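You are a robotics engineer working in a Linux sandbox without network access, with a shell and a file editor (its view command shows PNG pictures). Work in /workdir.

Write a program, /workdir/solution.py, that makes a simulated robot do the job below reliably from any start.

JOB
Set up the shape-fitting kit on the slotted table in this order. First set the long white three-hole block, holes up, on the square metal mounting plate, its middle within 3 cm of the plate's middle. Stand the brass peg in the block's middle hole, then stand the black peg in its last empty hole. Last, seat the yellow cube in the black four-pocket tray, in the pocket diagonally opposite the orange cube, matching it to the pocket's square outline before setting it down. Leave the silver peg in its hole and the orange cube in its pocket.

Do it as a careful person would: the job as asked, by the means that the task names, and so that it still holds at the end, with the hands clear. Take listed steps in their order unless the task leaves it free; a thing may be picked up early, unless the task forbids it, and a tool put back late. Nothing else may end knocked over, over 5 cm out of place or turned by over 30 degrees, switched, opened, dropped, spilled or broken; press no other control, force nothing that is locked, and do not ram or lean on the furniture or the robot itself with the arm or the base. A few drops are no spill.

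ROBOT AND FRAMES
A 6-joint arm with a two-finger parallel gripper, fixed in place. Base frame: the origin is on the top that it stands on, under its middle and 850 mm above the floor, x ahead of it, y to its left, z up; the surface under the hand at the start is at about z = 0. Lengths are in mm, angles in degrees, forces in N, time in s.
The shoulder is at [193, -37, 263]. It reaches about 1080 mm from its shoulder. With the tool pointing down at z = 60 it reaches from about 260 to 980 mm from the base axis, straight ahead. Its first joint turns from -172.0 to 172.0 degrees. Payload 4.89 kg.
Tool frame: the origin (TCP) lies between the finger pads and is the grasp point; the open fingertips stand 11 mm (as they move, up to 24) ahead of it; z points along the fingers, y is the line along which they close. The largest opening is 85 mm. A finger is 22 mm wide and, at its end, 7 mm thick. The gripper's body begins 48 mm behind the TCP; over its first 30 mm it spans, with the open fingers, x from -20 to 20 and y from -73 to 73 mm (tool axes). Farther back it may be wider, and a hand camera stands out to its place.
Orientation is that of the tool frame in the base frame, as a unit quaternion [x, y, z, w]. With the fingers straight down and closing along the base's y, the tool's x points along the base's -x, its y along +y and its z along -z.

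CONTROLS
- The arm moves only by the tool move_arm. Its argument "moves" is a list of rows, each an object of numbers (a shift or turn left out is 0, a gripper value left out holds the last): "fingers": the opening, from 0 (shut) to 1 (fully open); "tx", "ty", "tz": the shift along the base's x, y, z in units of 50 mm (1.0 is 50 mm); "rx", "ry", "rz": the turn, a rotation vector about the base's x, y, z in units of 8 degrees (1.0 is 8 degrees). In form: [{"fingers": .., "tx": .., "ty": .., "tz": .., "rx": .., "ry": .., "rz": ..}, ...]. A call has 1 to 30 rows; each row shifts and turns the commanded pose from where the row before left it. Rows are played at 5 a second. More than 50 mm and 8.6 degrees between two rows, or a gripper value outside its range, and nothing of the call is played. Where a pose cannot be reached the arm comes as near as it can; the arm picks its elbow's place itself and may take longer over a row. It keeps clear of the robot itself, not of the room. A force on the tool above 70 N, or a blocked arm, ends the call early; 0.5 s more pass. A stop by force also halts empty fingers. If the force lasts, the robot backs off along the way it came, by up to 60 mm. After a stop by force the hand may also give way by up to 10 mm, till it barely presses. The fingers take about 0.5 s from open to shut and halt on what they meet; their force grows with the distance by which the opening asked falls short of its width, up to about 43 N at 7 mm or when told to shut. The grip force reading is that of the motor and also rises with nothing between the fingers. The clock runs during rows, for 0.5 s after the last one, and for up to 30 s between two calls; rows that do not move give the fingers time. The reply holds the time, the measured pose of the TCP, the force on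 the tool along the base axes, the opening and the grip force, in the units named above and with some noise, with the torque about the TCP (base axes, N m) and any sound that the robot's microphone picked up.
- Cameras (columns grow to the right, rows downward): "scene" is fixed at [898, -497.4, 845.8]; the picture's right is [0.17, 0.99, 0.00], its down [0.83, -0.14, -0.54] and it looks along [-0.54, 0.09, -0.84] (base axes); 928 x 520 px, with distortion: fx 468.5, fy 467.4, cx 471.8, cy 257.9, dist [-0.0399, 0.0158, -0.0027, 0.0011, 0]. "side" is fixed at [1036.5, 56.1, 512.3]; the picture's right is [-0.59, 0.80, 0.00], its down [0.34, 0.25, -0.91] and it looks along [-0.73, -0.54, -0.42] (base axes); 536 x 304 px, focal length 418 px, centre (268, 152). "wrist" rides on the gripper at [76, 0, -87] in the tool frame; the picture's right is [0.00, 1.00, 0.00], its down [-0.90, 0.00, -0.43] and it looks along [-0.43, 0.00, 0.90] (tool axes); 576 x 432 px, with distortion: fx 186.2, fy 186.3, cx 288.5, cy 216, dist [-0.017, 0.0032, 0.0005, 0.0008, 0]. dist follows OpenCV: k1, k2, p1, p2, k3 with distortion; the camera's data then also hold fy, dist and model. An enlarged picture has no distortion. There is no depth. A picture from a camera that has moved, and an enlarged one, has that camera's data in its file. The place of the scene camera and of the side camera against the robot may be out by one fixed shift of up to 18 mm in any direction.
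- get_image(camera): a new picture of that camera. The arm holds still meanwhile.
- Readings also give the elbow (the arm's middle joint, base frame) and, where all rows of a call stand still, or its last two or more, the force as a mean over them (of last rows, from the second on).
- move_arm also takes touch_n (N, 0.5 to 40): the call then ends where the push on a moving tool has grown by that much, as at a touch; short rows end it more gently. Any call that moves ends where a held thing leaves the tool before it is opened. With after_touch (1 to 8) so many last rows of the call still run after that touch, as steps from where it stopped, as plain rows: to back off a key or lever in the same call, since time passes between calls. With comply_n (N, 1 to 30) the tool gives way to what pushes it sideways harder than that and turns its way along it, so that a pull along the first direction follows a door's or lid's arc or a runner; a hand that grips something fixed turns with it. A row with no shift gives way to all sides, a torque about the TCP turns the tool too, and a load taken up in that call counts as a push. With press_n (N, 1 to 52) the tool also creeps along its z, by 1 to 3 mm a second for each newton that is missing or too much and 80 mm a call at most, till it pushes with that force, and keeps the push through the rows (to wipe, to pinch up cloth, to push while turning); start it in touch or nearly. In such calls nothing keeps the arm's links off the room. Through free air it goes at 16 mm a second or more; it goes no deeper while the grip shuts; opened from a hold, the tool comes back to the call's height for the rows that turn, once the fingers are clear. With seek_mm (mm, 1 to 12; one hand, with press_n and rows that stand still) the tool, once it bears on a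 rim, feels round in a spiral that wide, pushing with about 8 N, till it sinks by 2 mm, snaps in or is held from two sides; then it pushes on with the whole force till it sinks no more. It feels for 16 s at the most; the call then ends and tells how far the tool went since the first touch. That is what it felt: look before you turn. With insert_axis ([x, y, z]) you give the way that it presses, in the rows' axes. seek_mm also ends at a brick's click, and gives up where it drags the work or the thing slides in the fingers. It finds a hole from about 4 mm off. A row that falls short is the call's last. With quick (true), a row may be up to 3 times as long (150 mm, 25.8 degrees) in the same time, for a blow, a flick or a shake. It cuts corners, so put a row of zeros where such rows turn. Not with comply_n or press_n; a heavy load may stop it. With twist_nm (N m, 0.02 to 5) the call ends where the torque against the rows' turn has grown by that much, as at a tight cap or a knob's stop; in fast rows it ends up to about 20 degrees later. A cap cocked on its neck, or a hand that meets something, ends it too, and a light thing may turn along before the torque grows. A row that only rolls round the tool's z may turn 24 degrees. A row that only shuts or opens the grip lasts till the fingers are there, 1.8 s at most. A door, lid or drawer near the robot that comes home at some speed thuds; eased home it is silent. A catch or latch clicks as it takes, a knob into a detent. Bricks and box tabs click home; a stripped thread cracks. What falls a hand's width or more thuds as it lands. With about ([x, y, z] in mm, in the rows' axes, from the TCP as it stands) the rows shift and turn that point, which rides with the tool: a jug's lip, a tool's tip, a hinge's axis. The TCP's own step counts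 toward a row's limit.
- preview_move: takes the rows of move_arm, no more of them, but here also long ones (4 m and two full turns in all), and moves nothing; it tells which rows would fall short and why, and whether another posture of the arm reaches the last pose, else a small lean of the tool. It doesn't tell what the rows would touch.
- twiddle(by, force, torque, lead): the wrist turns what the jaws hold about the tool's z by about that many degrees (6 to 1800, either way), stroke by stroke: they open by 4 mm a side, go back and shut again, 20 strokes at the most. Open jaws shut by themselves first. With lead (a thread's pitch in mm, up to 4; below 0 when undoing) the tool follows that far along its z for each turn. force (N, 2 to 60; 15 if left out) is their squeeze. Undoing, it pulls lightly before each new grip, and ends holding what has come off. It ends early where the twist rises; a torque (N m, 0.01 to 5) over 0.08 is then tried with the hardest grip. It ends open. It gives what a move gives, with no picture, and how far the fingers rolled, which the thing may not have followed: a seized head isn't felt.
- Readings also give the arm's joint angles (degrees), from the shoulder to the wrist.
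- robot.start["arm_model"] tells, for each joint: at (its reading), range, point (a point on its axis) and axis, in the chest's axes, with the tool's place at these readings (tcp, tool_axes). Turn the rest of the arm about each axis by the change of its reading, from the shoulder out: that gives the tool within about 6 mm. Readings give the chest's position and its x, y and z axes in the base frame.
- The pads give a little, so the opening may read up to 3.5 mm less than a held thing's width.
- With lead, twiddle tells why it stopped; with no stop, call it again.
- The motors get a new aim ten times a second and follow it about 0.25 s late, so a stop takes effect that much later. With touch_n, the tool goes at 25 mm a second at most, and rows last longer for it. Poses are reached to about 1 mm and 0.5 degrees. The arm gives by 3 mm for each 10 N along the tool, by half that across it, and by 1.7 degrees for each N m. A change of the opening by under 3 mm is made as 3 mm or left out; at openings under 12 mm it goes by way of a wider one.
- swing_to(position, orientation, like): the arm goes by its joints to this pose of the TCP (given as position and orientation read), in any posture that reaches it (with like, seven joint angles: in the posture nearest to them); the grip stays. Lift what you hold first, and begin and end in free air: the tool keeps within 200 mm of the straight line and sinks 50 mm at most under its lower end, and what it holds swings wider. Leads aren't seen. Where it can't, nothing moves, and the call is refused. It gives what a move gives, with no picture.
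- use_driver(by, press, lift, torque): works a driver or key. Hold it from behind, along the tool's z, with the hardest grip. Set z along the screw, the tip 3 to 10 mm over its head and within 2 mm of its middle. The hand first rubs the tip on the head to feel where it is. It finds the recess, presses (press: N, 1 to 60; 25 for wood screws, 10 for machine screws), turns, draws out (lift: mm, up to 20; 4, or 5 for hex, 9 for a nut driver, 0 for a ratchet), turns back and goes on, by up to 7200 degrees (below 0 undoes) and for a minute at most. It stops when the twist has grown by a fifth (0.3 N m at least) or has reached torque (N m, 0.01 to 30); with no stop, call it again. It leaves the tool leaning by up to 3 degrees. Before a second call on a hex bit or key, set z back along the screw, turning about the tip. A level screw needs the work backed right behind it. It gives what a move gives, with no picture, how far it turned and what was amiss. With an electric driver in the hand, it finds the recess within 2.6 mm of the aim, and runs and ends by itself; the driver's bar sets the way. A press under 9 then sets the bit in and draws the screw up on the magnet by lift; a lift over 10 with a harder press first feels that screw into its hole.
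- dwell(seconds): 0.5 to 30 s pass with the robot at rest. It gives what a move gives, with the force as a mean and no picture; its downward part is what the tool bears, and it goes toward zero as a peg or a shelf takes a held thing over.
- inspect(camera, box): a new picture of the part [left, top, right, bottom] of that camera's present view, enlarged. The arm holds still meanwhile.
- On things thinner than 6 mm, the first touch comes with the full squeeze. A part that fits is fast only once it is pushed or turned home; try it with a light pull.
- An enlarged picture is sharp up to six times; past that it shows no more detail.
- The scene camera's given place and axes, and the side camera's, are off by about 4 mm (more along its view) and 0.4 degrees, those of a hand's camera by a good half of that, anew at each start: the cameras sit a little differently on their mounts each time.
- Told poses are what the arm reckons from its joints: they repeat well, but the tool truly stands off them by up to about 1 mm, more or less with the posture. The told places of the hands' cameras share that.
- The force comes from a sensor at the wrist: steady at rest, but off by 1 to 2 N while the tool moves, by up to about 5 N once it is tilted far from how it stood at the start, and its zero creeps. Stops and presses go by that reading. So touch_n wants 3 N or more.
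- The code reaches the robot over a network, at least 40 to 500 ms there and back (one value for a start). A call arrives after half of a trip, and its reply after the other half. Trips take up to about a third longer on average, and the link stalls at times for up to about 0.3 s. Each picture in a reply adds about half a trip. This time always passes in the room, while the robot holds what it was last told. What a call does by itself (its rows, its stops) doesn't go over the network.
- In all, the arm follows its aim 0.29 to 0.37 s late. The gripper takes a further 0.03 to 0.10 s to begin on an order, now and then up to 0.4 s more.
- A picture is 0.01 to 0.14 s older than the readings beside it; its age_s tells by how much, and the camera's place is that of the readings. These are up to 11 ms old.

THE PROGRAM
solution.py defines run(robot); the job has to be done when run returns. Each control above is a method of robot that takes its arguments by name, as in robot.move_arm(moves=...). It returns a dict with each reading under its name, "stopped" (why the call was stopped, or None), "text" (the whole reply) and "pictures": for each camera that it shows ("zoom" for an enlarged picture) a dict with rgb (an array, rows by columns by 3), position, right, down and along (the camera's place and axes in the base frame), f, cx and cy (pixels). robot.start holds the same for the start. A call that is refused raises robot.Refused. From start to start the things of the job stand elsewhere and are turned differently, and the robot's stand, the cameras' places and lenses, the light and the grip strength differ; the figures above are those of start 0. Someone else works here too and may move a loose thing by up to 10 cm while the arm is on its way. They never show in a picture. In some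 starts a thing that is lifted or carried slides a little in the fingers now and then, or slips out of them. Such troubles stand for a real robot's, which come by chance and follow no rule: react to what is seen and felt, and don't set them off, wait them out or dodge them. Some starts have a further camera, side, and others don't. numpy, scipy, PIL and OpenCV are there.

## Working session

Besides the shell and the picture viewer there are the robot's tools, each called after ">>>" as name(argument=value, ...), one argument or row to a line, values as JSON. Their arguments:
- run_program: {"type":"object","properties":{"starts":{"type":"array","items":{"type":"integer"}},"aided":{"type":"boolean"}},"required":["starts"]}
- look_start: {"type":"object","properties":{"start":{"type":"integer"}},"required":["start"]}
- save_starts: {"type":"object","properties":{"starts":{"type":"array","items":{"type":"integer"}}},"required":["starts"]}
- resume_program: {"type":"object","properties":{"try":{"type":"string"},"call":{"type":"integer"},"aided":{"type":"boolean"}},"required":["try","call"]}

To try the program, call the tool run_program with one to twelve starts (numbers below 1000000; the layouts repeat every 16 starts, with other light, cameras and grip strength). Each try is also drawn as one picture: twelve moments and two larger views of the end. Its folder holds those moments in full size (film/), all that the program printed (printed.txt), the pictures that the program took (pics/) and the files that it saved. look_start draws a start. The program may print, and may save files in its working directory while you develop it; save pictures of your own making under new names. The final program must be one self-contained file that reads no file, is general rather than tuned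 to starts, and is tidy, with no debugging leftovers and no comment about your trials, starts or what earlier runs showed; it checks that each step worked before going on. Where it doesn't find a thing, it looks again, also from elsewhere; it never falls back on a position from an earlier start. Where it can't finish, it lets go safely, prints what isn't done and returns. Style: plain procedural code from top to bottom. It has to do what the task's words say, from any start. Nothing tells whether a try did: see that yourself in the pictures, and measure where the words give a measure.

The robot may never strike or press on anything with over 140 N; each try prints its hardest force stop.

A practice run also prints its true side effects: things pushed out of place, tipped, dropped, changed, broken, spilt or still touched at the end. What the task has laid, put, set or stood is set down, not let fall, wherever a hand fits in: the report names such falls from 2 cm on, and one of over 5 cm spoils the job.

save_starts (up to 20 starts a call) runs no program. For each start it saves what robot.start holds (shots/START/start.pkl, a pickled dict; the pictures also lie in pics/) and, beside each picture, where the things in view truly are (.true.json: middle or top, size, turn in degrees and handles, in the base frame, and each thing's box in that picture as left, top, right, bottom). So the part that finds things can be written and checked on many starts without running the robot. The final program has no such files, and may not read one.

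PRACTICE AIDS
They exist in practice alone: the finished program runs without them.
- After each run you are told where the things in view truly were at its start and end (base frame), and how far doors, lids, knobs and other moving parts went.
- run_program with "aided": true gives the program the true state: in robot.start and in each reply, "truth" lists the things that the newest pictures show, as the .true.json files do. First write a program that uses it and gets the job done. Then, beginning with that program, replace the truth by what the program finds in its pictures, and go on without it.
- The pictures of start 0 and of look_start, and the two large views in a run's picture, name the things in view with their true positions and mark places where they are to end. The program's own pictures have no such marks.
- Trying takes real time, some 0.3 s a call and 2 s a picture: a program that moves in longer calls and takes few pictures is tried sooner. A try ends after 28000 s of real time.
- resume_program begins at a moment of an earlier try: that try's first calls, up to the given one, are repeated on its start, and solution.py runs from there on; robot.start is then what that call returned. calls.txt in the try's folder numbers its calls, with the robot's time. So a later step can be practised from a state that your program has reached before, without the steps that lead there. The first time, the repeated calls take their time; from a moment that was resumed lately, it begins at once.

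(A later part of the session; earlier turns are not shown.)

```bash
cd /workdir; cat src/e_job.py
```

```text
# ---------------------------------------------------------------- picking up

def grasp_pose(point, yaw, tilt, width):
    """The hand pose with the pads over the point and the fingers' lowest corner at its height, clear of the table."""
    point, sine, cosine = np.r_[point[:2], max(point[2], 2.0)], np.sin(np.radians(tilt)), np.cos(np.radians(tilt))
    return np.r_[point - 11 * sine * heading(yaw) + (finger_tip(width) * cosine + 11 * abs(sine)) * Z, yaw, tilt]


def grasps(thing):
    """Ways to take the part, each with its cost."""
    centre, axes, half = box_of(thing)
    shape, foot, yaw = PARTS[thing["name"]]["shape"], centre - half[2] * Z, angle_of(axes[:, 0])
    if shape == "block":
        ways = [(foot + along * axes[:, 0] + low * Z, yaw + flip, tilt, abs(along + 6) / 5 + low / 3)
                for along in range(-18, 54, 6) for low in (9, 13, 18) for flip in (0, 180) for tilt in (0, -15, 15)]
    elif shape == "cube":
        ways = [(foot + 21 * Z, yaw + flip, tilt, 60 * abs(heading(yaw + flip + 90) @ axes[:, 2]))
                for flip in range(0, 360, 90) for tilt in range(-45, 46, 5)]
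    elif abs(axes[2, 2]) > 0.95:
        ways = [(foot + 30 * Z, yaw, tilt, 0) for yaw in range(0, 360, 15) for tilt in (0, -10, 10, -20, 20, -35, 35)]
    else:
        # A lying peg is taken slantwise by one end, so that a turn of the hand stands it up.
        # Where there is no room for that, it is taken by its middle, to be laid down elsewhere.
        ways = []
        for end in (axes[:, 2], -axes[:, 2]):
            ways.append((centre + 12 * end - 7.5 * Z, angle_of(end), -np.degrees(np.arccos(end[2])) / 2, 0))
            ways += [(centre + along * end - 7.5 * Z, angle_of(end), tilt, 30 + abs(along) / 5)
                     for along in (0, -15, 15) for tilt in (0, -20, 20)]
    return [(grasp_pose(point, yaw, tilt, 2 * half[1]), cost + abs(tilt) / 5 + max(tilt, 0) / 10)
            for point, yaw, tilt, cost in ways]


def look_again(state, name):
    """Fit the part in one more picture, and give how far it is from where it was thought to be."""
    before = state["things"][name]
    thing = fit(before, [take_view(state, [before])], (5, 5, 0, 0, 0, 5), covers=obstacles(state, name))
    if thing["score"] < 0.45:
        raise RuntimeError(f"the {name} is not where it was")
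    remember(state, thing)
    return thing["centre"] - before["centre"], Rotation.from_matrix(thing["axes"] @ before["axes"].T).as_rotvec()[2]


def take_hold(state, name, options, width):
    """Come down on the part in the best of these ways, and shut the fingers on it. Tell whether there was room."""
    # A grasp that had to be repeated at one spot gives way to the next best.
    options = [(pose, cost + 6 * sum(alike(pose, tried) for tried in state["tried"])) for pose, cost in options]
    for opening in (min(width + 25, 76), width + 12):
        grasp = best_pose(state, options, (opening, width), name)
        if grasp is not None:
            break
    else:
        return False
    state["tried"].append(grasp)
    travel(state, raised(grasp, HOVER))
    set_gap(state, opening)
    follow(state, [raised(grasp, HOVER)])
    shift, spin = look_again(state, name)
    grasp = grasp + np.r_[shift, np.degrees(spin), 0]
    follow(state, [raised(grasp, HOVER)])
    lower(state, pose_of(state)[2] - grasp[2], 5)
    if np.linalg.norm(pose_of(state)[:3] - grasp[:3]) > 4:
        state["doubtful"] += gripper_boxes(grasp[:3], tool_axes(grasp), opening)[:2]
        raise RuntimeError(f"the hand did not get down to the {name}")
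    if np.linalg.norm(look_again(state, name)[0]) > 4:
        raise RuntimeError(f"the {name} has moved")
    try:
        set_gap(state, width - 20)  # the full squeeze; yet without the block, the fingers cannot pinch its peg
        if not -4.5 < state["reading"]["finger_gap"] - width < 10:
            raise RuntimeError(f"the fingers did not close on the {name}")
    except RuntimeError:
        set_gap(state, opening)
        raise
    return True


def draw_clear(state, name):
    """Take a peg that lies along something by its two ends, and shift it out into the open."""
    peg, boxes = state["things"][name], obstacles(state, name)
    across = unit(np.cross(peg["axes"][:, 2], Z))
    out = max((across, -across), key=lambda way: sum(min(box_distance(peg["centre"] + 25 * way, box), 40)
                                                     for box in boxes))
    options = [(grasp_pose(peg["centre"] + 5 * out - 7 * Z, angle_of(out) + flip, tilt, 60), abs(tilt) / 5)
               for flip in (0, 180) for tilt in (0, -20, 20, -35, 35)]
    if abs(peg["axes"][2, 2]) > 0.3 or not take_hold(state, name, options, 60):
        return False
    path = [pose_of(state) + np.r_[aside * out + 5 * Z, 0, 0] for aside in (2, 30)]
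    play(state, rows_along(state, path, 3) + [STILL], touch_n=6)
    lower(state, 5, 1.5)
    set_gap(state, 76)
    lift(state, HOVER)
    remember(state, dict(peg, centre=peg["centre"] + 30 * out + max(-lowest_point(peg), 0) * Z))
    return True


def squared(held):
    """The part as the closed pads leave it: midway between them and flat on them, a peg's top toward the hand."""
    axes = held["axes"]
    up = unit(axes[:, 2] * (1, 0, 1)) * (1 if axes[2, 2] < 0 else -1)
    across = Y * (-1 if axes[1, 1] < 0 else 1)
    return thing_at(held["name"], held["centre"] * (1, 0, 1), np.array([np.cross(across, up), across, up]).T)


def pick(state, name):
    """Lift the part and see how it sits in the fingers; where they have no room, make some instead."""
    state["done"].discard(name)
    # A tilt of the hand at which the seat proved out of reach gives way to the next best.
    options = [(pose, cost + 10 * state["vain_tilts"].count((name, round(pose[4] / 10))))
               for pose, cost in grasps(state["things"][name])]
    if take_hold(state, name, options, PARTS[name]["size"][1]):
        state["held"] = squared(in_tool_frame(state, state["things"][name]))
        lift(state, 40)
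        measure_grip(state, take_view(state, [held_thing(state)]))
    elif PARTS[name]["shape"] != "peg" or not draw_clear(state, name):
        raise LookupError(f"no way was found to take hold of the {name}")


# ---------------------------------------------------------------- setting down

def upright_tilt(held):
    """The hand's tilt at which the held part is upright."""
    return np.degrees(np.arctan2(-held["axes"][0, 2], -held["axes"][2, 2]))


def skew(state):
    """By how much the fingers stand wider than the held part, as they do when they have it by its edges."""
    return max(state["reading"]["finger_gap"] - PARTS[state["held"]["name"]]["size"][1], 0)


def placing_pose(held, centre, yaw, tilt):
    return np.r_[centre - tool_axes([0, 0, 0, yaw, tilt]) @ held["centre"], yaw, tilt]


def seating_pose(state, held, yaw):
    """The hand pose near that yaw that has the held part in its seat; a cube is squared to its pocket."""
    seat, tilt = seated(held["name"], state["things"][SEATS[held["name"]][0]]), upright_tilt(held)
    if PARTS[held["name"]]["shape"] == "cube":
        yaw += wrap(angle_of(seat["axes"][:, 0]) - angle_of(tool_axes([0, 0, 0, yaw, tilt]) @ held["axes"][:, 0]), 90)
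    return placing_pose(held, seat["centre"], yaw, tilt)


def seatings(state):
    """Ways to set the held part in its seat: the block turned as it was, the others seen from the open side."""
    held = state["held"]
    holder = state["things"][SEATS[held["name"]][0]]
    if held["name"] == "block":
        wanted = angle_of(state["things"]["block"]["axes"][:, 1] * held["axes"][1, 1]) - 90
        return [(seating_pose(state, held, wanted + off), abs(off) / 5) for off in range(-180, 180, 12)]
    wanted = angle_of(holder["axes"][:, 0]) + 180
    costs = {off: abs(wrap(off, 180)) / 10 + abs(off) / 90 for off in range(-180, 180, 15)}
    if holder["name"] == "tray":
        costs = {0: 0, 90: 0, 180: 5, 270: 5}
    return [(seating_pose(state, held, wanted + off), cost) for off, cost in costs.items()]


def release(state):
    """Open the fingers a little, note where the part was left, and lift the hand off it."""
    thing = held_thing(state)
    state["held"] = None
    remember(state, thing)
    set_gap(state, 2 * box_of(thing)[2][1] + 14)
    lift(state, HOVER)


def resting(held):
    """How the held part is best put on the table, upright or lying.

    Gives the hand's tilt, the height of the part's middle at rest, and by how much the fingers keep it above that.
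    """
    half, upright = box_of(held)[2], upright_tilt(held)
    points, ways = hand_points(2 * half[1]) - held["centre"], []
    for tilt, height, cost in ((upright, half[2], 0), (upright - np.copysign(90, upright), half[0], 3)):
        above = max(1 - height - (points @ tool_axes([0, 0, 0, 0, tilt])[2]).min(), 0)
        ways.append((cost + above + 100 * (abs(tilt) > 56), tilt, height, above))
    return min(ways)[1:]


def set_aside(state):
    """Put the held part on bare table near where it was taken from."""
    held, spots, here = state["held"], state["spots"], pose_of(state)
    half, (tilt, height, above) = box_of(held)[2], resting(held)
    free = np.min([box_distance(spots, box) for box in obstacles(state) + state["doubtful"]], axis=0) - half.max()
    awkward = np.maximum(abs(np.hypot(*(spots - SHOULDER)[:, :2].T) - 600) - 200, 0)
    away = np.hypot(*(spots - state["things"][held["name"]]["centre"])[:, :2].T)
    costs = np.maximum(70 - free, 0) ** 2 / 100 + awkward / 5 + away / 10
    options = [(placing_pose(held, spots[k] + (height + above) * Z, yaw, tilt),
                costs[k] + abs(wrap(yaw - here[3])) / 30)
               for k in np.argsort(costs)[:150:10] if free[k] > 15 for yaw in range(0, 360, 20)]
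    goal = best_pose(state, options, (2 * half[1] + 14,))
    if goal is None:
        raise LookupError(f"no place was found to put the {held['name']} down")
    spot = (goal[:3] + tool_axes(goal) @ held["centre"]) * (1, 1, 0)
    travel(state, goal)
    held = measure_grip(state, take_view(state, [held_thing(state)]))
    if abs(resting(held)[0] - tilt) < 30:
        tilt, height, above = resting(held)
    goal = placing_pose(held, spot + (height + above) * Z, goal[3], tilt)
    follow(state, [np.r_[goal[:2], pose_of(state)[2], goal[3:]]])
    leeway = 8 + 1.5 * skew(state) if height == half[2] else 20  # a lying peg may touch with one end first
    if not lower(state, pose_of(state)[2] - goal[2] + 12) or pose_of(state)[2] > goal[2] + leeway:
        state["doubtful"].append((spot, np.eye(3), half))
        lift(state, 30)
        raise RuntimeError(f"the {held['name']} did not come to rest on the table")
    release(state)
    state["things"][held["name"]]["centre"][2] = height


def line_up(state, goal, least):
    """Fit the held part and its holder in one picture, and give the seating pose that they call for."""
    name = state["held"]["name"]
    holder = state["things"][SEATS[name][0]]
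    view = take_view(state, [held_thing(state), seated(name, holder) if name == "block" else holder])
    held = measure_grip(state, view)
    if holder["name"] in FITTED:
        view["covers"][-1] = box_of(held_thing(state))
        holder = fit(holder, [view], (4, 4, 0, 0, 0, 3), covers=obstacles(state, holder["name"]), reach=4)
        if holder["score"] < least:
            return None
        remember(state, holder)
    return seating_pose(state, held, goal[3])


def come_over_seat(state):
    """Carry the part to above its seat. Gives the seating pose, or None if the grip or the holder do not allow it."""
    name, tilt = state["held"]["name"], upright_tilt(state["held"])
    if abs(tilt) > 28 or skew(state) > 1.2:
        return None
    goal = best_pose(state, seatings(state), PARTS[name]["size"][1] + np.array([0, 14]))
    if goal is None:
        state["vain_tilts"].append((name, round(tilt / 10)))
        return None
    travel(state, goal)
    return line_up(state, goal, 0.6)


def insert(state, goal):
    """Line the part up just over its seat and lower it, feeling for the way in if it catches. Tell if it went in."""
    name = state["held"]["name"]
    depth = PARTS[SEATS[name][0]]["depth"]
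    for attempt in range(3):
        follow(state, [np.r_[goal[:2], max(pose_of(state)[2], goal[2] + depth + 14), goal[3:]]])
        for gap in (14, 10, 7, 5):
            follow(state, [raised(goal, depth + gap)])
            goal = line_up(state, goal, 0.3)
            if goal is None:
                return False
            off = goal - pose_of(state)
            if not depth or (np.hypot(*off[:2]) < 0.55 and abs(off[3:]).max() < 0.9):
                break
        touched = lower(state, pose_of(state)[2] - goal[2] + 8)
        short = pose_of(state)[2] - goal[2]
        if touched and depth and short > 3 and (attempt or short < depth - 5):
            play(state, [STILL] * 5, press_n=8, seek_mm=4, insert_axis=[0, 0, -1])
            short = pose_of(state)[2] - goal[2]
        if touched and short < max(depth - 6, 10 * (not depth)):
            release(state)
            thing, seat = state["things"][name], seated(name, state["things"][SEATS[name][0]])
            remember(state, seat if depth else dict(seat, axes=turn(angle_of(thing["axes"][:, 0]))))
            return True
        lift(state, max(depth + 14 - short, 5))
    return False


# ---------------------------------------------------------------- the job

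def undone(state):
    """The steps to do: a part counts once the hand has set it down and it has been seen in its seat."""
    return [name for name in STEPS if name not in state["done"] or not in_seat(state, name)]


def carry_out(state, name):
    """One go at a step: find the part and its holder, take the part, seat it, and look at the result."""
    holder = SEATS[name][0]
    if not state["held"]:
        if holder in FITTED and state["latest"] != holder:
            locate(state, holder)
        locate(state, name)
        if undone(state)[0] == name:
            pick(state, name)
    if not state["held"]:
        return
    goal = come_over_seat(state)
    if goal is None or not insert(state, goal):
        set_aside(state)
        print(f"The {name} was put down, to be taken afresh.")
        return
    locate(state, holder if holder in FITTED else name)
    state["done"].add(name)
    print(f"The {name} is {'in place' if in_seat(state, name) else 'not in place yet'}.")


def clear_away(state):
    """Put down whatever is still held, and take the hand up and away from the things."""
    try:
        if state["held"]:
            set_aside(state)
    except (RuntimeError, LookupError, state["robot"].Refused):
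        if state["held"] and lower(state, pose_of(state)[2]):
            release(state)
    follow(state, [within_reach(np.r_[pose_of(state)[:2], 300, pose_of(state)[3:]])])


def run(robot):
    state = dict(robot=robot, reading=robot.start, correction=np.zeros(6), things={}, clutter=[SLAB], doubtful=[],
                 tallest=150.0, spots=None, first_views=[], surveys=0, held=None, latest=None, vain_tilts=[],
                 tried=[], done={"silver peg"})
    position, axes = hand_of(state)
    lens = make_view(robot.start["pictures"]["wrist"], np.zeros(6), [])
    state["lens"] = dict(lens, eye=(lens["eye"] - position) @ axes, axes=lens["axes"] @ axes)
    misses, checked = 0, False
    for _ in range(60):
        try:
            if not state["things"]:
                take_stock(state)
            if undone(state):
                carry_out(state, state["held"]["name"] if state["held"] else undone(state)[0])
            if not undone(state):
                locate(state, "block")
                checked = not undone(state)
            misses = 0
        except (RuntimeError, LookupError, robot.Refused) as trouble:
            print(f"Trouble: {trouble}.")
            misses += isinstance(trouble, LookupError)
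        if checked or misses == 3:
            break
    try:
        clear_away(state)
    except (RuntimeError, robot.Refused) as trouble:
        print(f"Trouble: {trouble}.")
    print("The kit is set up." if checked else f"Not done: {', '.join(undone(state)) or 'the last check'}.")
```

```bash
cd /workdir; cat src/a_model.py src/b_vision.py
```

```text
"""Set up the shape-fitting kit: block onto the plate, brass peg, black peg, yellow cube.

Everything is found with the wrist camera, by matching edge models of the parts to its pictures.
Lengths are in mm and angles in degrees. A hand pose is [x, y, z, yaw, tilt]: the fingers always
close along a level line, and tilt leans them about that line.
"""
import cv2
import numpy as np
from scipy.fft import irfft2, next_fast_len, rfft2
from scipy.spatial.transform import Rotation

X, Y, Z = np.eye(3)

# The parts: shape, size, edge rounding, colour, and how deep their holes or pockets are.
PARTS = {
    "plate": dict(shape="plate", size=(200, 190, 15), round=0.0, colour=None, depth=0),
    "block": dict(shape="block", size=(140, 60, 30), round=1.5, colour="white", depth=25),
    "tray": dict(shape="tray", size=(124, 124, 18), round=0.3, colour="black", depth=14),
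    "feeder": dict(shape="feeder", size=(136, 103, 149), round=0.0, colour=None),  # the opening in its top
    "yellow cube": dict(shape="cube", size=(50, 50, 50), round=0.6, colour="yellow"),
    "orange cube": dict(shape="cube", size=(50, 50, 50), round=0.6, colour="orange"),
    "spare cube": dict(shape="cube", size=(50, 50, 50), round=0.6, colour=None),
    "brass peg": dict(shape="peg", size=(20, 20, 60), round=1.2, colour="yellow"),
    "black peg": dict(shape="peg", size=(20, 20, 60), round=1.2, colour="black"),
    "silver peg": dict(shape="peg", size=(20, 20, 60), round=1.2, colour=None),
}
# Where things sit in their holder, from its middle. The block's +x end and the tray's
# (+x, +y) pocket are the ones to be filled.
SEATS = {
    "block": ("plate", (0, 0, 22.5)),
    "silver peg": ("block", (-45, 0, 20)),
    "brass peg": ("block", (0, 0, 20)),
    "black peg": ("block", (45, 0, 20)),
    "orange cube": ("tray", (-29.5, -29.5, 20)),
    "yellow cube": ("tray", (29.5, 29.5, 20)),
}
STEPS = ("block", "silver peg", "brass peg", "black peg", "yellow cube")  # the silver peg only if it falls out
FITTED = {"block": "silver peg", "tray": "orange cube"}  # what each holder has in it from the start
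PLATE_HOLES = [(0, 0, 11.8), (55, 0, 2.8), (-55, 0, 2.8)] + [(x, y, 3.8) for x in (-47, 47) for y in (-47, 47)]
PLATE_SCREWS = [(x, y) for x in (-85, 85) for y in (-75, 75)]
CELL = 2.5  # the grain of the maps that the table is searched in
HOVER = 70.0  # how far the hand comes straight down to a part
STILL = dict(tx=0.0)

# The robot: where its first two joints cross, its links, and the slab that it stands on.
SHOULDER = np.array([60.0, 0.0, 263.0])
TOOL_LENGTH, WRIST_LENGTH, WRIST_OFFSET, ARM_REACH = 242.0, 100.0, 133.3, 808.0
BASE_RANGE, ROLL_LIMIT = (-108.0, 165.0), 165.0
SLAB = (np.array([18.0, -50.0, 50.0]), np.eye(3), np.array([140.0, 175.0, 50.0]))


# ---------------------------------------------------------------- geometry

def wrap(angle, period=360.0):
    return (angle + period / 2) % period - period / 2


def heading(angle):
    return np.array([np.cos(np.radians(angle)), np.sin(np.radians(angle)), 0.0])


def angle_of(vector):
    return np.degrees(np.arctan2(vector[1], vector[0]))


def unit(vectors):
    return vectors / np.maximum(np.linalg.norm(vectors, axis=-1, keepdims=True), 1e-9)


def turn(yaw, pitch=0.0):
    return Rotation.from_euler("ZY", [yaw, pitch], degrees=True).as_matrix()


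def tool_axes(pose):
    return turn(pose[3], 180.0 - pose[4])


def thing_at(name, centre, axes):
    return dict(name=name, centre=np.array(centre, float), axes=axes, score=0.0)


def seated(name, holder):
    """The part as it stands in its seat in that holder."""
    return thing_at(name, holder["centre"] + holder["axes"] @ SEATS[name][1], holder["axes"])


def sits_in(thing, holder, play=4):
    off = thing["centre"] - seated(thing["name"], holder)["centre"]
    return (np.hypot(*off[:2]) < (20 if holder["name"] == "plate" else play) and abs(off[2]) < play
            and abs(thing["axes"][:, 2] @ holder["axes"][:, 2]) > 0.99)


def lowest_point(thing):
    part, up = PARTS[thing["name"]], abs(thing["axes"][2])
    if part["shape"] == "peg":
        up = np.array([np.hypot(up[0], up[1]), 0, up[2]])
    return thing["centre"][2] - up @ part["size"] / 2


def box_of(thing):
    return thing["centre"], thing["axes"], np.array(PARTS[thing["name"]]["size"]) / 2


def raised(pose, height):
    return pose + np.array([0, 0, height, 0, 0])


def alike(pose, other):
    return np.linalg.norm(pose[:3] - other[:3]) < 10 and abs(wrap(pose[3:] - other[3:])).max() < 12


def finger_tip(gap):
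    """How far the fingertips stand ahead of the grasp point at this opening."""
    return np.sqrt(57.0 ** 2 - (gap / 2 - 6) ** 2) - 33.0


def gripper_spans(gap):
    """The gripper as boxes in the tool frame: (low corner, high corner), the camera last."""
    tip, inner = finger_tip(gap), gap / 2
    side = [((-11, inner, tip - 8), (11, inner + 7, tip)),
            ((-11, inner, tip - 34), (11, inner + 14, tip - 8)),
            ((-19, inner, tip - 44), (19, inner + 16, tip - 34)),
            ((-19, inner / 2, -100), (19, min(inner + 40, 75), tip - 44))]
    spans = [(np.array(low) * (1, sign, 1), np.array(high) * (1, sign, 1)) for low, high in side for sign in (1, -1)]
    return spans + [(np.array(low), np.array(high)) for low, high in (
        ((-20, -68, -100), (20, 68, -62)), ((-20, -35, -62), (20, 35, -48)), ((-38, -38, -200), (38, 38, -95)),
        ((-57, -18, -130), (-38, 18, -82)), ((38, -18, -135), (100, 18, -80)))]


def gripper_boxes(position, axes, gap):
    return [(position + axes @ (low + high) / 2, axes, abs(high - low) / 2) for low, high in gripper_spans(gap)]


def surface_points(low, high):
    lines = [np.linspace(a, b, 2 + int(abs(b - a) / 15)) for a, b in zip(low, high)]
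    grid = np.stack(np.meshgrid(*lines), -1).reshape(-1, 3)
    return grid[(np.isclose(grid, low) | np.isclose(grid, high)).any(1)]


def box_distance(points, box):
    """Distance from each point to a box; below zero inside it."""
    beyond = abs((points - box[0]) @ box[1]) - box[2]
    return np.linalg.norm(np.maximum(beyond, 0), axis=-1) + np.minimum(beyond.max(-1), 0)


def hidden(points, eye, boxes):
    """Which points lie behind one of the boxes, seen from the eye."""
    covered = np.zeros(len(points), bool)
    for centre, axes, half in boxes:
        start, way = (eye - centre) @ axes, (points - eye) @ axes + 1e-9
        first, second = (-half - start) / way, (half - start) / way
        enter, leave = np.minimum(first, second).max(1), np.maximum(first, second).min(1)
        covered |= (enter < leave) & (enter < 0.99) & (leave > 0)
    return covered


# ---------------------------------------------------------------- edge models
# An edge sample is four rows: its place, its direction and the normals of its two faces.

def straight_edge(start, end, first, second, step):
    start, end = np.array(start, float), np.array(end, float)
    count = max(2, int(np.linalg.norm(end - start) / step))
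    return [(start + (end - start) * share, unit(end - start), first, second)
            for share in (np.arange(count) + 1.0) / (count + 1)]


def round_edge(centre, radius, face, outward, step):
    count = max(8, int(2 * np.pi * radius / step))
    return [(np.array(centre) + radius * heading(a), heading(a + 90), face, outward * heading(a))
            for a in np.arange(count) * 360.0 / count]


def box_edges(half, step):
    edges = []
    for along, first, second in ((X, Y, Z), (Y, X, Z), (Z, X, Y)):
        for a in (first, -first):
            for b in (second, -second):
                edges += straight_edge(half * (a + b - along), half * (a + b + along), a, b, step)
    return edges


def pocket_edges(centre, half, step):
    edges = []
    for out, along in ((X, Y), (-X, Y), (Y, X), (-Y, X)):
        edges += straight_edge(centre + half * (out - along), centre + half * (out + along), Z, Z, step)
    return edges


def edge_model(part):
    """Edge samples of a part in its own frame, each with the radius that it is rounded by."""
    half = np.array(part["size"]) / 2
    core, top, inner = half - part["round"], half[2] * Z, []
    if part["shape"] == "peg":
        outer = round_edge(core[2] * Z, core[0], Z, 1, 1.5) + round_edge(-core[2] * Z, core[0], -Z, 1, 1.5)
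    else:
        outer = box_edges(core, 2.5 if part["shape"] == "cube" else 5.0)
    if part["shape"] in ("plate", "feeder"):
        outer = [edge for edge in outer if edge[3][2] > 0.5]
    if part["shape"] == "plate":
        for x, y, radius in PLATE_HOLES:
            inner += round_edge(top + (x, y, 0), radius, Z, 0, 1.5)
    if part["shape"] == "block":
        for x in (-45, 0, 45):
            inner += round_edge(top + x * X, 11, Z, 0, 1.5)
    if part["shape"] == "tray":
        for x in (-29.5, 29.5):
            for y in (-29.5, 29.5):
                inner += pocket_edges(top + (x, y, 0), 26.5, 7.0)
    return np.array(outer + inner), np.array([part["round"]] * len(outer) + [0.0] * len(inner))


EDGE_MODELS = {name: edge_model(part) for name, part in PARTS.items()}


def outline(thing, eye):
    """Points and directions of the thing's edges that face the eye."""
    edges, rounding = EDGE_MODELS[thing["name"]]
    part = PARTS[thing["name"]]
    eye = (eye - thing["centre"]) @ thing["axes"]
    points, directions, first, second = edges.transpose(1, 0, 2)
    sees_first, sees_second = [((eye - points) * face).sum(1) > 0 for face in (first, second)]
    between, across = unit(first + second), unit(np.cross(directions, eye - points))
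    across *= np.sign((across * between).sum(1, keepdims=True))
    points = points + rounding[:, None] * np.where((sees_first & sees_second)[:, None], between, across)
    points, directions = points[sees_first | sees_second], directions[sees_first | sees_second]
    radius, away = part["size"][0] / 2, np.hypot(eye[0], eye[1])
    if part["shape"] == "peg" and away > 1.5 * radius:
        spread = np.degrees(np.arccos(radius / away))
        count = int(np.interp(away / np.linalg.norm(eye), (0, 0.6), (4, 28)))
        for sign in (1, -1):
            flank = radius * heading(angle_of(eye) + sign * spread) + np.linspace(-28, 28, count)[:, None] * Z
            points, directions = np.vstack([points, flank]), np.vstack([directions, np.tile(Z, (count, 1))])
    return thing["centre"] + points @ thing["axes"].T, directions @ thing["axes"].T


# ---------------------------------------------------------------- pictures

def make_view(picture, correction, covers):
    """A picture with its colour layers (in percent), its calibrated camera and the boxes that are in its way."""
    image = cv2.GaussianBlur(picture["rgb"].astype(np.float32), (0, 0), 0.7)
    hue, saturation, _ = cv2.split(cv2.cvtColor(image / 255, cv2.COLOR_RGB2HSV))
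    light = image.mean(2)
    light = light / max(np.percentile(light, 80), 1.0)
    vivid, pale = np.interp(saturation, (0.33, 0.5), (0, 1)), np.interp(saturation, (0.35, 0.55), (1, 0))
    colours = dict(yellow=vivid * np.interp(hue, (31, 36, 62, 72), (0, 1, 1, 0)),
                   orange=vivid * np.interp(hue, (13, 18, 31, 36), (0, 1, 1, 0)),
                   black=pale * np.interp(light, (0.38, 0.6), (1, 0)),
                   white=pale * np.interp(light, (0.55, 0.85), (0, 1)))
    view = dict(image=image, colours={name: (100 * layer).astype(np.uint8) for name, layer in colours.items()},
                eye=np.array(picture["position"], float),
                axes=unit(np.array([picture["right"], picture["down"], picture["along"]], float)),
                focal=np.array([picture["f"], picture.get("fy", picture["f"])]),
                middle=np.array([picture["cx"], picture["cy"]]) - 0.5,
                distortion=picture.get("dist", (0, 0, 0, 0, 0)), covers=covers)
    return shifted_view(view, correction)


def shifted_view(view, change):
    """The view with its camera shifted and turned, both along the camera's own axes."""
    return dict(view, eye=view["eye"] + change[:3] @ view["axes"],
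                axes=Rotation.from_rotvec(change[3:]).as_matrix().T @ view["axes"])


def project(view, points):
    local = (points - view["eye"]) @ view["axes"].T
    depth = np.maximum(local[..., 2], 1.0)
    x, y = np.clip(local[..., 0] / depth, -3, 3), np.clip(local[..., 1] / depth, -3, 3)
    k1, k2, p1, p2, k3 = view["distortion"]
    r2 = x * x + y * y
    gain = 1 + r2 * (k1 + r2 * (k2 + r2 * k3))
    bent = np.stack([x * gain + 2 * p1 * x * y + p2 * (r2 + 2 * x * x),
                     y * gain + 2 * p2 * x * y + p1 * (r2 + 2 * y * y)], -1)
    return view["middle"] + view["focal"] * bent


def in_picture(view, pixels, margin=3):
    return ((pixels > margin) & (pixels < np.array(view["image"].shape[1::-1]) - 1 - margin)).all(-1)


def sample(image, pixels):
    return cv2.remap(image, pixels.astype(np.float32), None, cv2.INTER_LINEAR, borderMode=cv2.BORDER_REPLICATE)


# ---------------------------------------------------------------- fitting a part to pictures

def match_edges(view, thing, reach, covers):
    """For each visible model edge point: how far off the picture's edge is, in mm across it.

    Returns the points, the directions in space that those distances are measured along, the
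    distances, the size of a pixel there, and whether an edge was found at all.
    """
    points, directions = outline(thing, view["eye"])
    keep = in_picture(view, project(view, points)) & ~hidden(points, view["eye"], view["covers"] + covers)
    points, directions = points[keep], directions[keep]
    if len(points) < 6:
        return np.zeros((0, 3)), np.zeros((0, 3)), np.zeros(0), np.zeros(0), np.zeros(0, bool)
    across = unit(np.cross(directions, points - view["eye"]))
    pixels = project(view, points)
    along = unit(project(view, points + 0.5 * directions) - pixels)
    normal = along[:, ::-1] * (1, -1)
    per_mm = ((project(view, points + 0.5 * across) - pixels) * normal).sum(1) * 2
    normal, pixel = normal * np.sign(per_mm)[:, None], 1 / np.maximum(abs(per_mm), 1e-3)
    span = max(2.0, reach / np.median(pixel))
    steps = np.arange(-int(span) - 2, int(span) + 3)
    line = pixels[:, None] + steps[:, None] * normal[:, None]
    before, at, after = [sample(view["image"], line + side * along[:, None]) for side in (-1, 0, 1)]
    profile = (before + at + after) / 3
    slope = np.linalg.norm(profile[:, 2:] - profile[:, :-2], axis=2)
    sideways = np.linalg.norm(after - before, axis=2)[:, 1:-1]
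    contrast = slope / (np.linalg.norm(profile[:, 1:-1], axis=2) + 60)
    peak = (slope[:, 1:-1] >= slope[:, 2:]) & (slope[:, 1:-1] > slope[:, :-2])
    peak &= (contrast[:, 1:-1] > 0.035) & (sideways[:, 1:-1] < 0.5 * slope[:, 1:-1])
    merit = peak * np.sqrt(np.minimum(contrast[:, 1:-1], 0.4)) * np.exp(-(steps[2:-2] / span) ** 2)
    rows, best = np.arange(len(points)), merit.argmax(1)
    left, centre, right = [slope[rows, best + k] for k in range(3)]
    fine = np.clip(0.5 * (right - left) / np.maximum(2 * centre - left - right, 1e-6), -0.5, 0.5)
    return points, across, (steps[best + 2] + fine) * pixel, pixel, merit[rows, best] > 0


def fit(thing, views, freedom, frame=np.eye(3), covers=(), reach=6.0, calibrate=False):
    """Move the thing till its edges lie on those of the pictures, and score the match from 0 to 1.

    freedom gives how far it may be expected to shift along and turn about each axis of the frame.
    With calibrate, the camera's place on the hand is fitted too and returned as "correction".
    """
    spread = np.r_[freedom[:3], np.radians(freedom[3:]), np.r_[4, 4, 8, [0.008] * 3] * calibrate] + 1e-6
    total = np.zeros(12)
    for window in reach * np.array([1, 0.7, 0.5, 0.3, 0.2, 0.15, 0.1]):
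        rows, errors, pixels = [], [], []
        for view in views:
            view = shifted_view(view, total[6:])
            points, across, error, pixel, found = match_edges(view, thing, max(window, 1.0), list(covers))
            rows.append(np.hstack([across @ frame, np.cross(points - thing["centre"], across) @ frame,
                                   -across @ view["axes"].T,
                                   -np.cross(points - view["eye"], across) @ view["axes"].T])[found])
            errors.append(error[found])
            pixels.append(pixel[found])
        rows, errors, pixels = np.vstack(rows), np.concatenate(errors), np.concatenate(pixels)
        change, noise = np.zeros(12), np.maximum(0.6, 1.5 * pixels)
        for width in (0.8, 0.5, 0.3, 0.2):
            misfit = (errors - rows @ change) / np.maximum(width * window, 0.6 * noise)
            weighted = rows.T / (1 + misfit ** 2) ** 2 / noise ** 2
            change = np.linalg.solve(weighted @ rows + np.diag(spread ** -2), weighted @ errors - total / spread ** 2)
        total += change
        thing = dict(thing, centre=thing["centre"] + frame @ change[:3],
                     axes=Rotation.from_rotvec(frame @ change[3:6]).as_matrix() @ thing["axes"])
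    views = [shifted_view(view, total[6:]) for view in views]
    return dict(thing, score=match_score(thing, views, covers), correction=total[6:])


def match_score(thing, views, covers=()):
    """The share of the thing's visible edges that the pictures show, less if its colour is wrong."""
    hits, tints, part = [], [], PARTS[thing["name"]]
    spots = np.array([(x, y, z) for x in (-0.3, 0.3) for y in (-0.35, 0.35) for z in (0, 0.4)]) * part["size"]
    spots = thing["centre"] + spots * (0.5 if part["shape"] == "peg" else 1) @ thing["axes"].T
    for view in views:
        _, _, error, pixel, found = match_edges(view, thing, 1.0, list(covers))
        hits += list(found & (abs(error) < np.maximum(0.7, pixel)))
        shown = in_picture(view, project(view, spots)) & ~hidden(spots, view["eye"], view["covers"] + list(covers))
        if part["colour"] and shown.any():
            tints += list(sample(view["colours"][part["colour"]], project(view, spots[shown])[None])[0])
    least = 0.75 if part["colour"] == "black" else 0.0  # in shade, black may look as light as the table
    tint = np.clip(np.mean(tints) / 60, least, 1.0) if tints else 1.0
    return sum(hits) / max(len(hits), 0.25 * len(EDGE_MODELS[thing["name"]][0])) * tint


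# ---------------------------------------------------------------- searching the table

def level_grid(corner, shape, cell, height):
    columns, rows = np.meshgrid(*[corner[k] + cell * (np.arange(shape[k]) + 0.5) for k in (0, 1)])
    return np.dstack([columns, rows, np.full(rows.shape, float(height))])


def top_view(views, corner, shape, height, colour):
    """What the pictures agree on in a level plane: edge directions (as doubled angles) and a colour."""
    coarse = level_grid(corner, shape // 4, 4 * CELL, height)
    sums = np.zeros((*shape[::-1], 4), np.float32)
    for view in views:
        pixels = project(view, coarse)
        weight = in_picture(view, pixels) * np.maximum(unit(view["eye"] - coarse)[..., 2] - 0.55, 0) ** 2
        weight[weight > 0] *= ~hidden(coarse[weight > 0], view["eye"], view["covers"])
        weight = cv2.erode(weight.astype(np.float32), np.ones((3, 3), np.uint8))
        left, top, width, depth = cv2.boundingRect((weight > 0).astype(np.uint8))
        if min(width, depth) < 2:
            continue
        pixels, weight = [cv2.resize(layer[top:top + depth, left:left + width], None, fx=4, fy=4)
                          for layer in (pixels, weight)]
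        blur = 0.4 * CELL * view["focal"][0] / max(view["eye"][2] - height, 100)
        flat = np.log(sample(cv2.GaussianBlur(view["image"], (0, 0), blur), pixels) + 25)
        dx, dy = cv2.Sobel(flat, cv2.CV_32F, 1, 0) / 8, cv2.Sobel(flat, cv2.CV_32F, 0, 1) / 8
        power = (dx * dx + dy * dy).sum(2) + 0.004
        tint = sample(view["colours"][colour], pixels) / np.float32(100) if colour else 0 * power
        layers = np.dstack([(dy * dy - dx * dx).sum(2) / power, -2 * (dx * dy).sum(2) / power, tint, 1 + 0 * tint])
        sums[4 * top:4 * (top + depth), 4 * left:4 * (left + width)] += layers * weight[..., None]
    return sums[..., :3] / (sums[..., 3:] + 0.02)


def bare_spots(views, marks):
    """Places among the marks where the pictures show bare table, with no slot or other edge close by."""
    corner, shape = marks.min(0), 4 * (1 + (np.ptp(marks, axis=0) / (4 * CELL)).astype(int))
    edges = np.linalg.norm(top_view(views, corner, shape, 0.0, None)[..., :2], axis=-1)
    edges = cv2.dilate(edges, cv2.getStructuringElement(cv2.MORPH_ELLIPSE, (9, 9)))
    among = cv2.fillConvexPoly(np.zeros_like(edges), cv2.convexHull(((marks - corner) / CELL).astype(np.int32)), 1)
    return level_grid(corner, shape, CELL, 0.0)[(among > 0) & (edges < max(0.2, np.percentile(edges, 10)))][::5]


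def template(name, axes):
    """The part seen from straight above, as weights for the edge layers and the colour layer."""
    points, directions = outline(thing_at(name, (0, 0, 0), axes), 1e5 * Z)
    level = (abs(directions[:, 2]) < 0.5) & (points[:, 2] > -1)
    points, directions = points[level], directions[level]
    radius = int(np.linalg.norm(points[:, :2], axis=1).max() / CELL) + 6
    columns, rows = (np.round(points[:, :2] / CELL).astype(int) + radius).T
    angles = 2 * np.arctan2(directions[:, 1], directions[:, 0])
    layers = np.zeros((2 * radius + 1, 2 * radius + 1, 3), np.float32)
    np.add.at(layers, (rows, columns), np.c_[np.cos(angles), np.sin(angles), 0 * angles] / len(points))
    inside = np.zeros(layers.shape[:2], np.uint8)
    cv2.fillConvexPoly(inside, cv2.convexHull(np.c_[columns, rows].astype(np.int32)), 1)
    around = cv2.dilate(inside, np.ones((9, 9), np.uint8)) - cv2.dilate(inside, np.ones((3, 3), np.uint8))
    layers[..., 2] = 0.6 * (inside / inside.sum() - around / around.sum())
    return layers


def match_templates(name, turns, layers):
    """For each cell of the layers: how well the part fits there at best, and in which of the turns."""
    side = len(layers)
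    padded = (next_fast_len(side + 64, real=True),) * 2
    spectrum = rfft2(layers, padded, axes=(0, 1))
    best, which = np.full((side, side), -1.0), np.zeros((side, side), np.uint8)
    for index, axes in enumerate(turns):
        weights = template(name, axes)
        match = irfft2((spectrum * rfft2(weights, padded, axes=(0, 1)).conj()).sum(2), padded)
        match = np.roll(match, len(weights) // 2, axis=(0, 1))[:side, :side]
        which[match > best] = index
        best = np.maximum(best, match)
    return best, which


def search(name, views, middle, span, floor=0.0, lying=False, tries=4, covers=(), earlier=()):
    """Places within span of the middle where the pictures show the part on that floor, the best first.

    Edges that the earlier pictures show too do not count.
    """
    part = PARTS[name]
    height, length = part["size"][0 if lying else 2], max(part["size"])
    period, step = (180, 10) if lying else dict(peg=(1, 1), cube=(90, 10), tray=(90, 5)).get(part["shape"], (180, 4))
    turns = [turn(yaw, 90 * lying) for yaw in range(0, period, step)]
    shape = np.full(2, 4 * int((2 * span + length + 40) / (4 * CELL)))
    corner = middle[:2] - CELL * shape / 2
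    plane = corner, shape, floor + (height / 2 if lying else height), part["colour"]
    best, which = match_templates(name, turns, top_view(views, *plane) - top_view(earlier, *plane))
    places, found = level_grid(corner, shape, CELL, floor + height / 2), []
    best[abs(places - middle)[..., :2].max(-1) > span] = -1
    for box in covers:
        best[best > 0] *= box_distance(places[best > 0] - (height / 2 - 5) * Z, box) > 0
    for _ in range(tries):
        row, column = np.unravel_index(best.argmax(), best.shape)
        guess = thing_at(name, places[row, column], turns[which[row, column]])
        near = sorted([view for view in views if faces(view, guess["centre"])],
                      key=lambda view: np.linalg.norm(view["eye"] - guess["centre"]))[:4]
        if near and best[row, column] > 0.1:
            guess = fit(guess, near, (8, 8, 0, 0, 0, 8), covers=covers)
            found.append(dict(guess, merit=guess["score"] + 0.5 * best[row, column]))
        best[np.linalg.norm(places - places[row, column], axis=-1) < max(25, 0.4 * length)] = -1
    return sorted(found, key=lambda thing: -thing["merit"])


def faces(view, point):
    return in_picture(view, project(view, point)) and not hidden(point[None], view["eye"], view["covers"])[0]
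```

```bash
cd /workdir; cat src/c_motion.py; cat t34.py t35.py; cut -c1-150 runs/027_start612/calls.txt | sed -n 160,215p; ls runs/027_start612/pics | wc -l
```

```text
# ---------------------------------------------------------------- what is where
# The state holds the robot, its last reading, the camera's calibration, the parts as last seen,
# the other things on the table, and the held part (in the tool frame).

def hand_of(state):
    reading = state["reading"]
    return np.array(reading["position"], float), Rotation.from_quat(reading["orientation"]).as_matrix()


def pose_of(state):
    position, axes = hand_of(state)
    return unwound(np.r_[position, angle_of(axes[:, 1]) - 90, np.degrees(np.arctan2(-axes[2, 0], -axes[2, 2]))])


def in_tool_frame(state, thing):
    position, axes = hand_of(state)
    return thing_at(thing["name"], (thing["centre"] - position) @ axes, axes.T @ thing["axes"])


def held_thing(state):
    (position, axes), held = hand_of(state), state["held"]
    return thing_at(held["name"], position + axes @ held["centre"], axes @ held["axes"])


def in_seat(state, name):
    thing, holder = state["things"].get(name), state["things"].get(SEATS[name][0])
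    return bool(thing and holder and not (state["held"] and state["held"]["name"] == name) and sits_in(thing, holder))


def riders(state, holder):
    """The parts that sit in their seats in a loose holder, and so go where it goes."""
    return [name for name in SEATS if SEATS[name][0] == holder and holder in FITTED and in_seat(state, name)]


def remember(state, thing):
    for name in riders(state, thing["name"]):
        state["things"][name] = seated(name, thing)
    state["things"][thing["name"]] = thing


def obstacles(state, *without):
    """Boxes for all that is known to stand on the table, but for the named parts and the held one."""
    if state["held"]:
        without += (state["held"]["name"], *riders(state, state["held"]["name"]))
    return state["clutter"] + [box_of(thing) for name, thing in state["things"].items() if name not in without]


def margins(state, *without):
    """Boxes to keep out of if there is a choice: doubtful places, and some room round loose pegs, which topple."""
    without += (state["held"]["name"],) if state["held"] else ()
    pegs = [box_of(thing) for name, thing in state["things"].items()
            if PARTS[name]["shape"] == "peg" and name not in without and not in_seat(state, name)]
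    return state["doubtful"] + [(centre, axes, half + 10) for centre, axes, half in pegs]


# ---------------------------------------------------------------- reach and room

def posture(pose):
    """The arm at a hand pose: its first and last joints' angles, its stretch and its wrist joints' places."""
    axes = tool_axes(pose)
    outer = pose[:3] - TOOL_LENGTH * axes[:, 2]
    radius = max(np.hypot(*(outer - SHOULDER)[:2]), WRIST_OFFSET)
    base = angle_of(outer - SHOULDER) - np.degrees(np.arcsin(WRIST_OFFSET / radius))
    link = unit(np.cross(axes[:, 2], heading(base + 90)))
    middle = outer - WRIST_LENGTH * link
    inner = middle - WRIST_OFFSET * heading(base + 90)
    return dict(base=base, roll=np.degrees(np.arctan2(np.cross(axes[:, 0], link) @ axes[:, 2], -link @ axes[:, 0])),
                radius=radius, stretch=np.linalg.norm(inner - SHOULDER), wrist=np.array([outer, middle, inner]))


def unwound(pose):
    """The pose with its yaw counted so that going to it keeps the last joint within its range."""
    arm = posture(pose)
    yaw = arm["base"] - arm["roll"]
    return np.r_[pose[:3], yaw + wrap(pose[3] - yaw), pose[4]]


def reachable(pose):
    arm = posture(pose)
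    return (BASE_RANGE[0] < arm["base"] < BASE_RANGE[1] and abs(arm["roll"]) < ROLL_LIMIT
            and arm["stretch"] < ARM_REACH and arm["radius"] > 220)


def within_reach(pose):
    """The pose, drawn toward the base and swung round it as far as the arm's limits ask."""
    pose = np.array(pose, float)
    for _ in range(100):
        if posture(pose)["stretch"] < ARM_REACH:
            break
        pose[:2] -= 4 * heading(angle_of(pose[:3] - SHOULDER))[:2]
    swing = np.clip(posture(pose)["base"], *BASE_RANGE) - posture(pose)["base"]
    return np.r_[SHOULDER + turn(swing) @ (pose[:3] - SHOULDER), pose[3] + swing, pose[4]]


def hand_points(*gaps):
    return np.vstack([surface_points(low, high) for gap in gaps for low, high in gripper_spans(gap)])


def room(pose, points, boxes):
    """How far the hand's points and the wrist stay from each box, and last from the table."""
    points, wrist = pose[:3] + points @ tool_axes(pose).T, posture(pose)["wrist"]
    gaps = [min(box_distance(points, box).min() if box_distance(pose[:3], box) < 260 else 99.0,
                box_distance(wrist, box).min() - 62) for box in boxes]
    return np.array(gaps + [min(points[:, 2].min(), wrist[:, 2].min() - 62)])


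def arc(start, goal, height, bulge=0, step=38):
    """Poses from above the start to above the goal, on a curve round the robot's base."""
    ends = [np.r_[np.hypot(*(pose[:3] - SHOULDER)[:2]), angle_of(pose[:3] - SHOULDER), max(pose[2], height), pose[3:]]
            for pose in (start, goal)]
    count = 2 + int((np.linalg.norm(goal[:2] - start[:2]) + abs(bulge) + abs(goal[3:] - start[3:]).sum()) / step)
    return [within_reach(np.r_[(SHOULDER + (radius + bulge * np.sin(phase)) * heading(bearing))[:2], z, yaw, tilt])
            for (radius, bearing, z, yaw, tilt), phase in zip(np.linspace(*ends, count), np.linspace(0, np.pi, count))]


def route(state, goal):
    """A way to above the goal. An empty hand goes over everything; a part is carried low, clear of other things."""
    start, goal, held = pose_of(state), unwound(goal), state["held"]
    if not held:
        return arc(start, goal, 200)
    half = box_of(held)[2]
    points = np.vstack([hand_points(2 * half[1]), held["centre"] + surface_points(-half, half) @ held["axes"].T])
    boxes, shunned = obstacles(state) + state["doubtful"], obstacles(state, "plate", SEATS[held["name"]][0])
    far, options = np.linalg.norm(goal[:2] - start[:2]) > 100, []
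    unseen = state["tallest"] if far else 12.0  # how high a thing may stand that is not among the boxes
    if held["name"] == "block" and unseen < 100:  # a higher fall could throw the silver peg out
        unseen = 30 + abs(held["centre"][0]) / 2
    for bulge in (0, 70, -70, 140, -140) if far else (0,):
        height = 60.0 if held["name"] == "block" else 80.0
        for _ in range(12):
            path = arc(start, goal, height, bulge, 19)
            gaps = np.array([room(pose, points, boxes) for pose in path])
            lack = max(14 - gaps[:, :-1].min(), unseen + 14 - gaps[:, -1].min())
            if lack < 1:
                break
            height += lack + 1
        near = sum(np.maximum(70 - box_distance(np.array(path)[:, :3] * (1, 1, 0), box), 0).sum() for box in shunned)
        options.append((height + abs(bulge) / 4 + near / 10, path))
    return min(options, key=lambda option: option[0])[1]


def best_pose(state, options, gaps, *without):
    """Of (pose, cost) options, the best one that the arm can come down to with room to spare, or None."""
    points, boxes, soft, ranked = hand_points(*gaps), obstacles(state, *without), margins(state, *without), []
    for pose, cost in options:
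        if reachable(pose) and reachable(raised(pose, HOVER)):
            spare = room(pose, points, soft + boxes)
            if spare[len(soft):].min() > 0.5:
                cramped = np.maximum(15 - spare[:-1], 0) ** 2 / 15
                ranked.append((cost + cramped.sum() + abs(posture(pose)["roll"]) / 90, unwound(pose)))
    for _, pose in sorted(ranked, key=lambda option: option[0]):
        path = arc(pose_of(state), pose, 200)[::3] + [raised(pose, HOVER), pose]
        if "fall short" not in state["robot"].preview_move(moves=rows_along(state, path, 500, 90))["text"]:
            return pose
    return None


# ---------------------------------------------------------------- moving

def rows_along(state, path, step, turn_step=7):
    (position, axes), last, rows = hand_of(state), pose_of(state), []
    for goal in path:
        count = 1 + int(max(np.linalg.norm(goal[:3] - last[:3]) / step, abs(goal[3:] - last[3:]).sum() / turn_step))
        for pose in np.linspace(last, goal, count + 1)[1:]:
            spin = np.degrees(Rotation.from_matrix(tool_axes(pose) @ axes.T).as_rotvec())
            values = np.r_[(pose[:3] - position) / 50, spin / 8]
            rows.append(dict(zip(("tx", "ty", "tz", "rx", "ry", "rz"), values.tolist())))
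            position, axes = pose[:3], tool_axes(pose)
        last = goal
    return rows


def play(state, rows, **feel):
    """Play the rows and tell whether what was felt for ended them. Any other stop, or a lost part, is raised."""
    for first in range(0, len(rows), 30):
        reading = state["reading"] = state["robot"].move_arm(moves=rows[first:first + 30], **feel)
        if state["held"] and reading["finger_gap"] < PARTS[state["held"]["name"]]["size"][1] - 8:
            lost = held_thing(state)
            state["held"] = None
            remember(state, thing_at(lost["name"], (*lost["centre"][:2], box_of(lost)[2][2]),
                                     turn(angle_of(lost["axes"][:, 1]) - 90)))
            state["reading"] = state["robot"].dwell(seconds=1.5)
            raise RuntimeError(f"the {lost['name']} slipped out of the fingers")
        if reading["stopped"] and not feel:
            raise RuntimeError(reading["stopped"])
        if reading["stopped"]:
            return True
    return False


def follow(state, path):
    play(state, rows_along(state, path, 20 if state["held"] else 45) + [STILL] * 2)


def travel(state, goal):
    follow(state, route(state, goal))


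def lift(state, height):
    count = 1 + int(height / 12)
    play(state, [dict(tz=float(height) / count / 50)] * count + [STILL])


def lower(state, depth, step=2.5):
    """Go straight down by that much at most, and tell whether something was touched."""
    count = 1 + int(abs(depth) / step)
    return play(state, [dict(tz=-float(depth) / count / 50)] * count + [STILL], touch_n=4)


def set_gap(state, gap):
    if abs(state["reading"]["finger_gap"] - gap) > 3:
        play(state, [dict(fingers=gap / 85)] * 3)


import glob,sys
from mont import mont
def at(d,call):
    L=[l.split() for l in open(d+'/calls.txt')]; k=sum(1 for l in L if int(l[0])<=call and l[3] in('inspect','get_image'))
    P=sorted((f for f in glob.glob(d+'/pics/*.png') if not f.split('/')[-1].startswith('000_')),key=lambda f:int(f.split('/')[-1].split('_')[0])); return P[k-1]
if __name__=='__main__':
    F=[at('runs/018_start331',c) for c in(60,63,78)]+[at('runs/018_start325',c) for c in(91,94,109)]
    mont(F,'pics/f.png',3,1.0); print(F)
exec(open('/workdir/t23.py').read().split("if __"+"name__")[0])
from t34 import at
def P(d,call,c=np.zeros(6)): return pic(d,int(at(d,call).split('/')[-1].split('_')[0]),c)
def calib_of(d,pl):
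    L=[l.split() for l in open(d+'/calls.txt')]; C=[int(l[0]) for l in L if l[3]=='inspect'][:5]
    return calib([P(d,c) for c in C],pl)['correction']
def parts_of(t,V):
    nm=t['name']; col=PARTS[nm]['colour']; s=match_score(t,V); PARTS[nm]['colour']=None; e=match_score(t,V); PARTS[nm]['colour']=col; return round(s,2),round(e,2)
if __name__=='__main__':
    d='runs/022_start334'; c=calib_of(d,thing_at('plate',(215,-551,7.5),turn(90)))
    peg=thing_at('black peg',(416,-265,10),turn(0,90))
    V=[P(d,k,c) for k in(209,211)]; t=fit(peg,V,(6,6,0,0,0,6)); print(t['centre'],t['axes'][:,2],parts_of(t,V))
    for k in(217,233):
        V=[P(d,k,c)]; u=fit(t,V,(5,5,0,0,0,5)); print(u['centre'],parts_of(u,V)); im=V[0]['image'].mean(2); print(np.percentile(im,80),im[100:300,260:330].mean(),np.percentile(im[100:300,260:330],[10,50,90]))
160 319.5 s move_arm
161 319.5 s inspect
162 321.2 s move_arm
163 322.9 s move_arm
164 323.0 s inspect
165 323.3 s preview_move
166 331.3 s move_arm
167 333.6 s move_arm
168 333.7 s inspect
169 335.1 s move_arm
170 336.8 s move_arm
171 336.9 s inspect
172 340.6 s move_arm
173 342.1 s move_arm
174 344.2 s move_arm
175 347.3 s move_arm
176 348.8 s move_arm
177 348.8 s inspect
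178 351.0 s move_arm
179 351.1 s inspect
180 358.0 s move_arm
181 358.1 s inspect
182 360.2 s move_arm
183 360.5 s inspect
184 368.4 s move_arm
185 368.5 s inspect
186 370.7 s move_arm
187 370.8 s inspect
188 373.4 s move_arm
189 373.4 s inspect
190 375.6 s move_arm
191 375.7 s inspect
192 378.1 s move_arm
193 378.1 s inspect
194 380.4 s move_arm
195 380.4 s inspect
196 390.3 s move_arm
197 390.4 s inspect
198 392.6 s move_arm
199 392.6 s inspect
200 397.3 s move_arm
201 397.4 s get_image
202 399.8 s move_arm
203 399.9 s get_image
204 402.3 s move_arm
205 402.4 s get_image
206 404.7 s move_arm
207 404.8 s get_image
208 407.2 s move_arm
209 407.3 s get_image
210 409.7 s move_arm
211 409.7 s get_image
212 412.3 s move_arm
213 412.4 s get_image
214 415.0 s move_arm
215 415.1 s get_image
314
```

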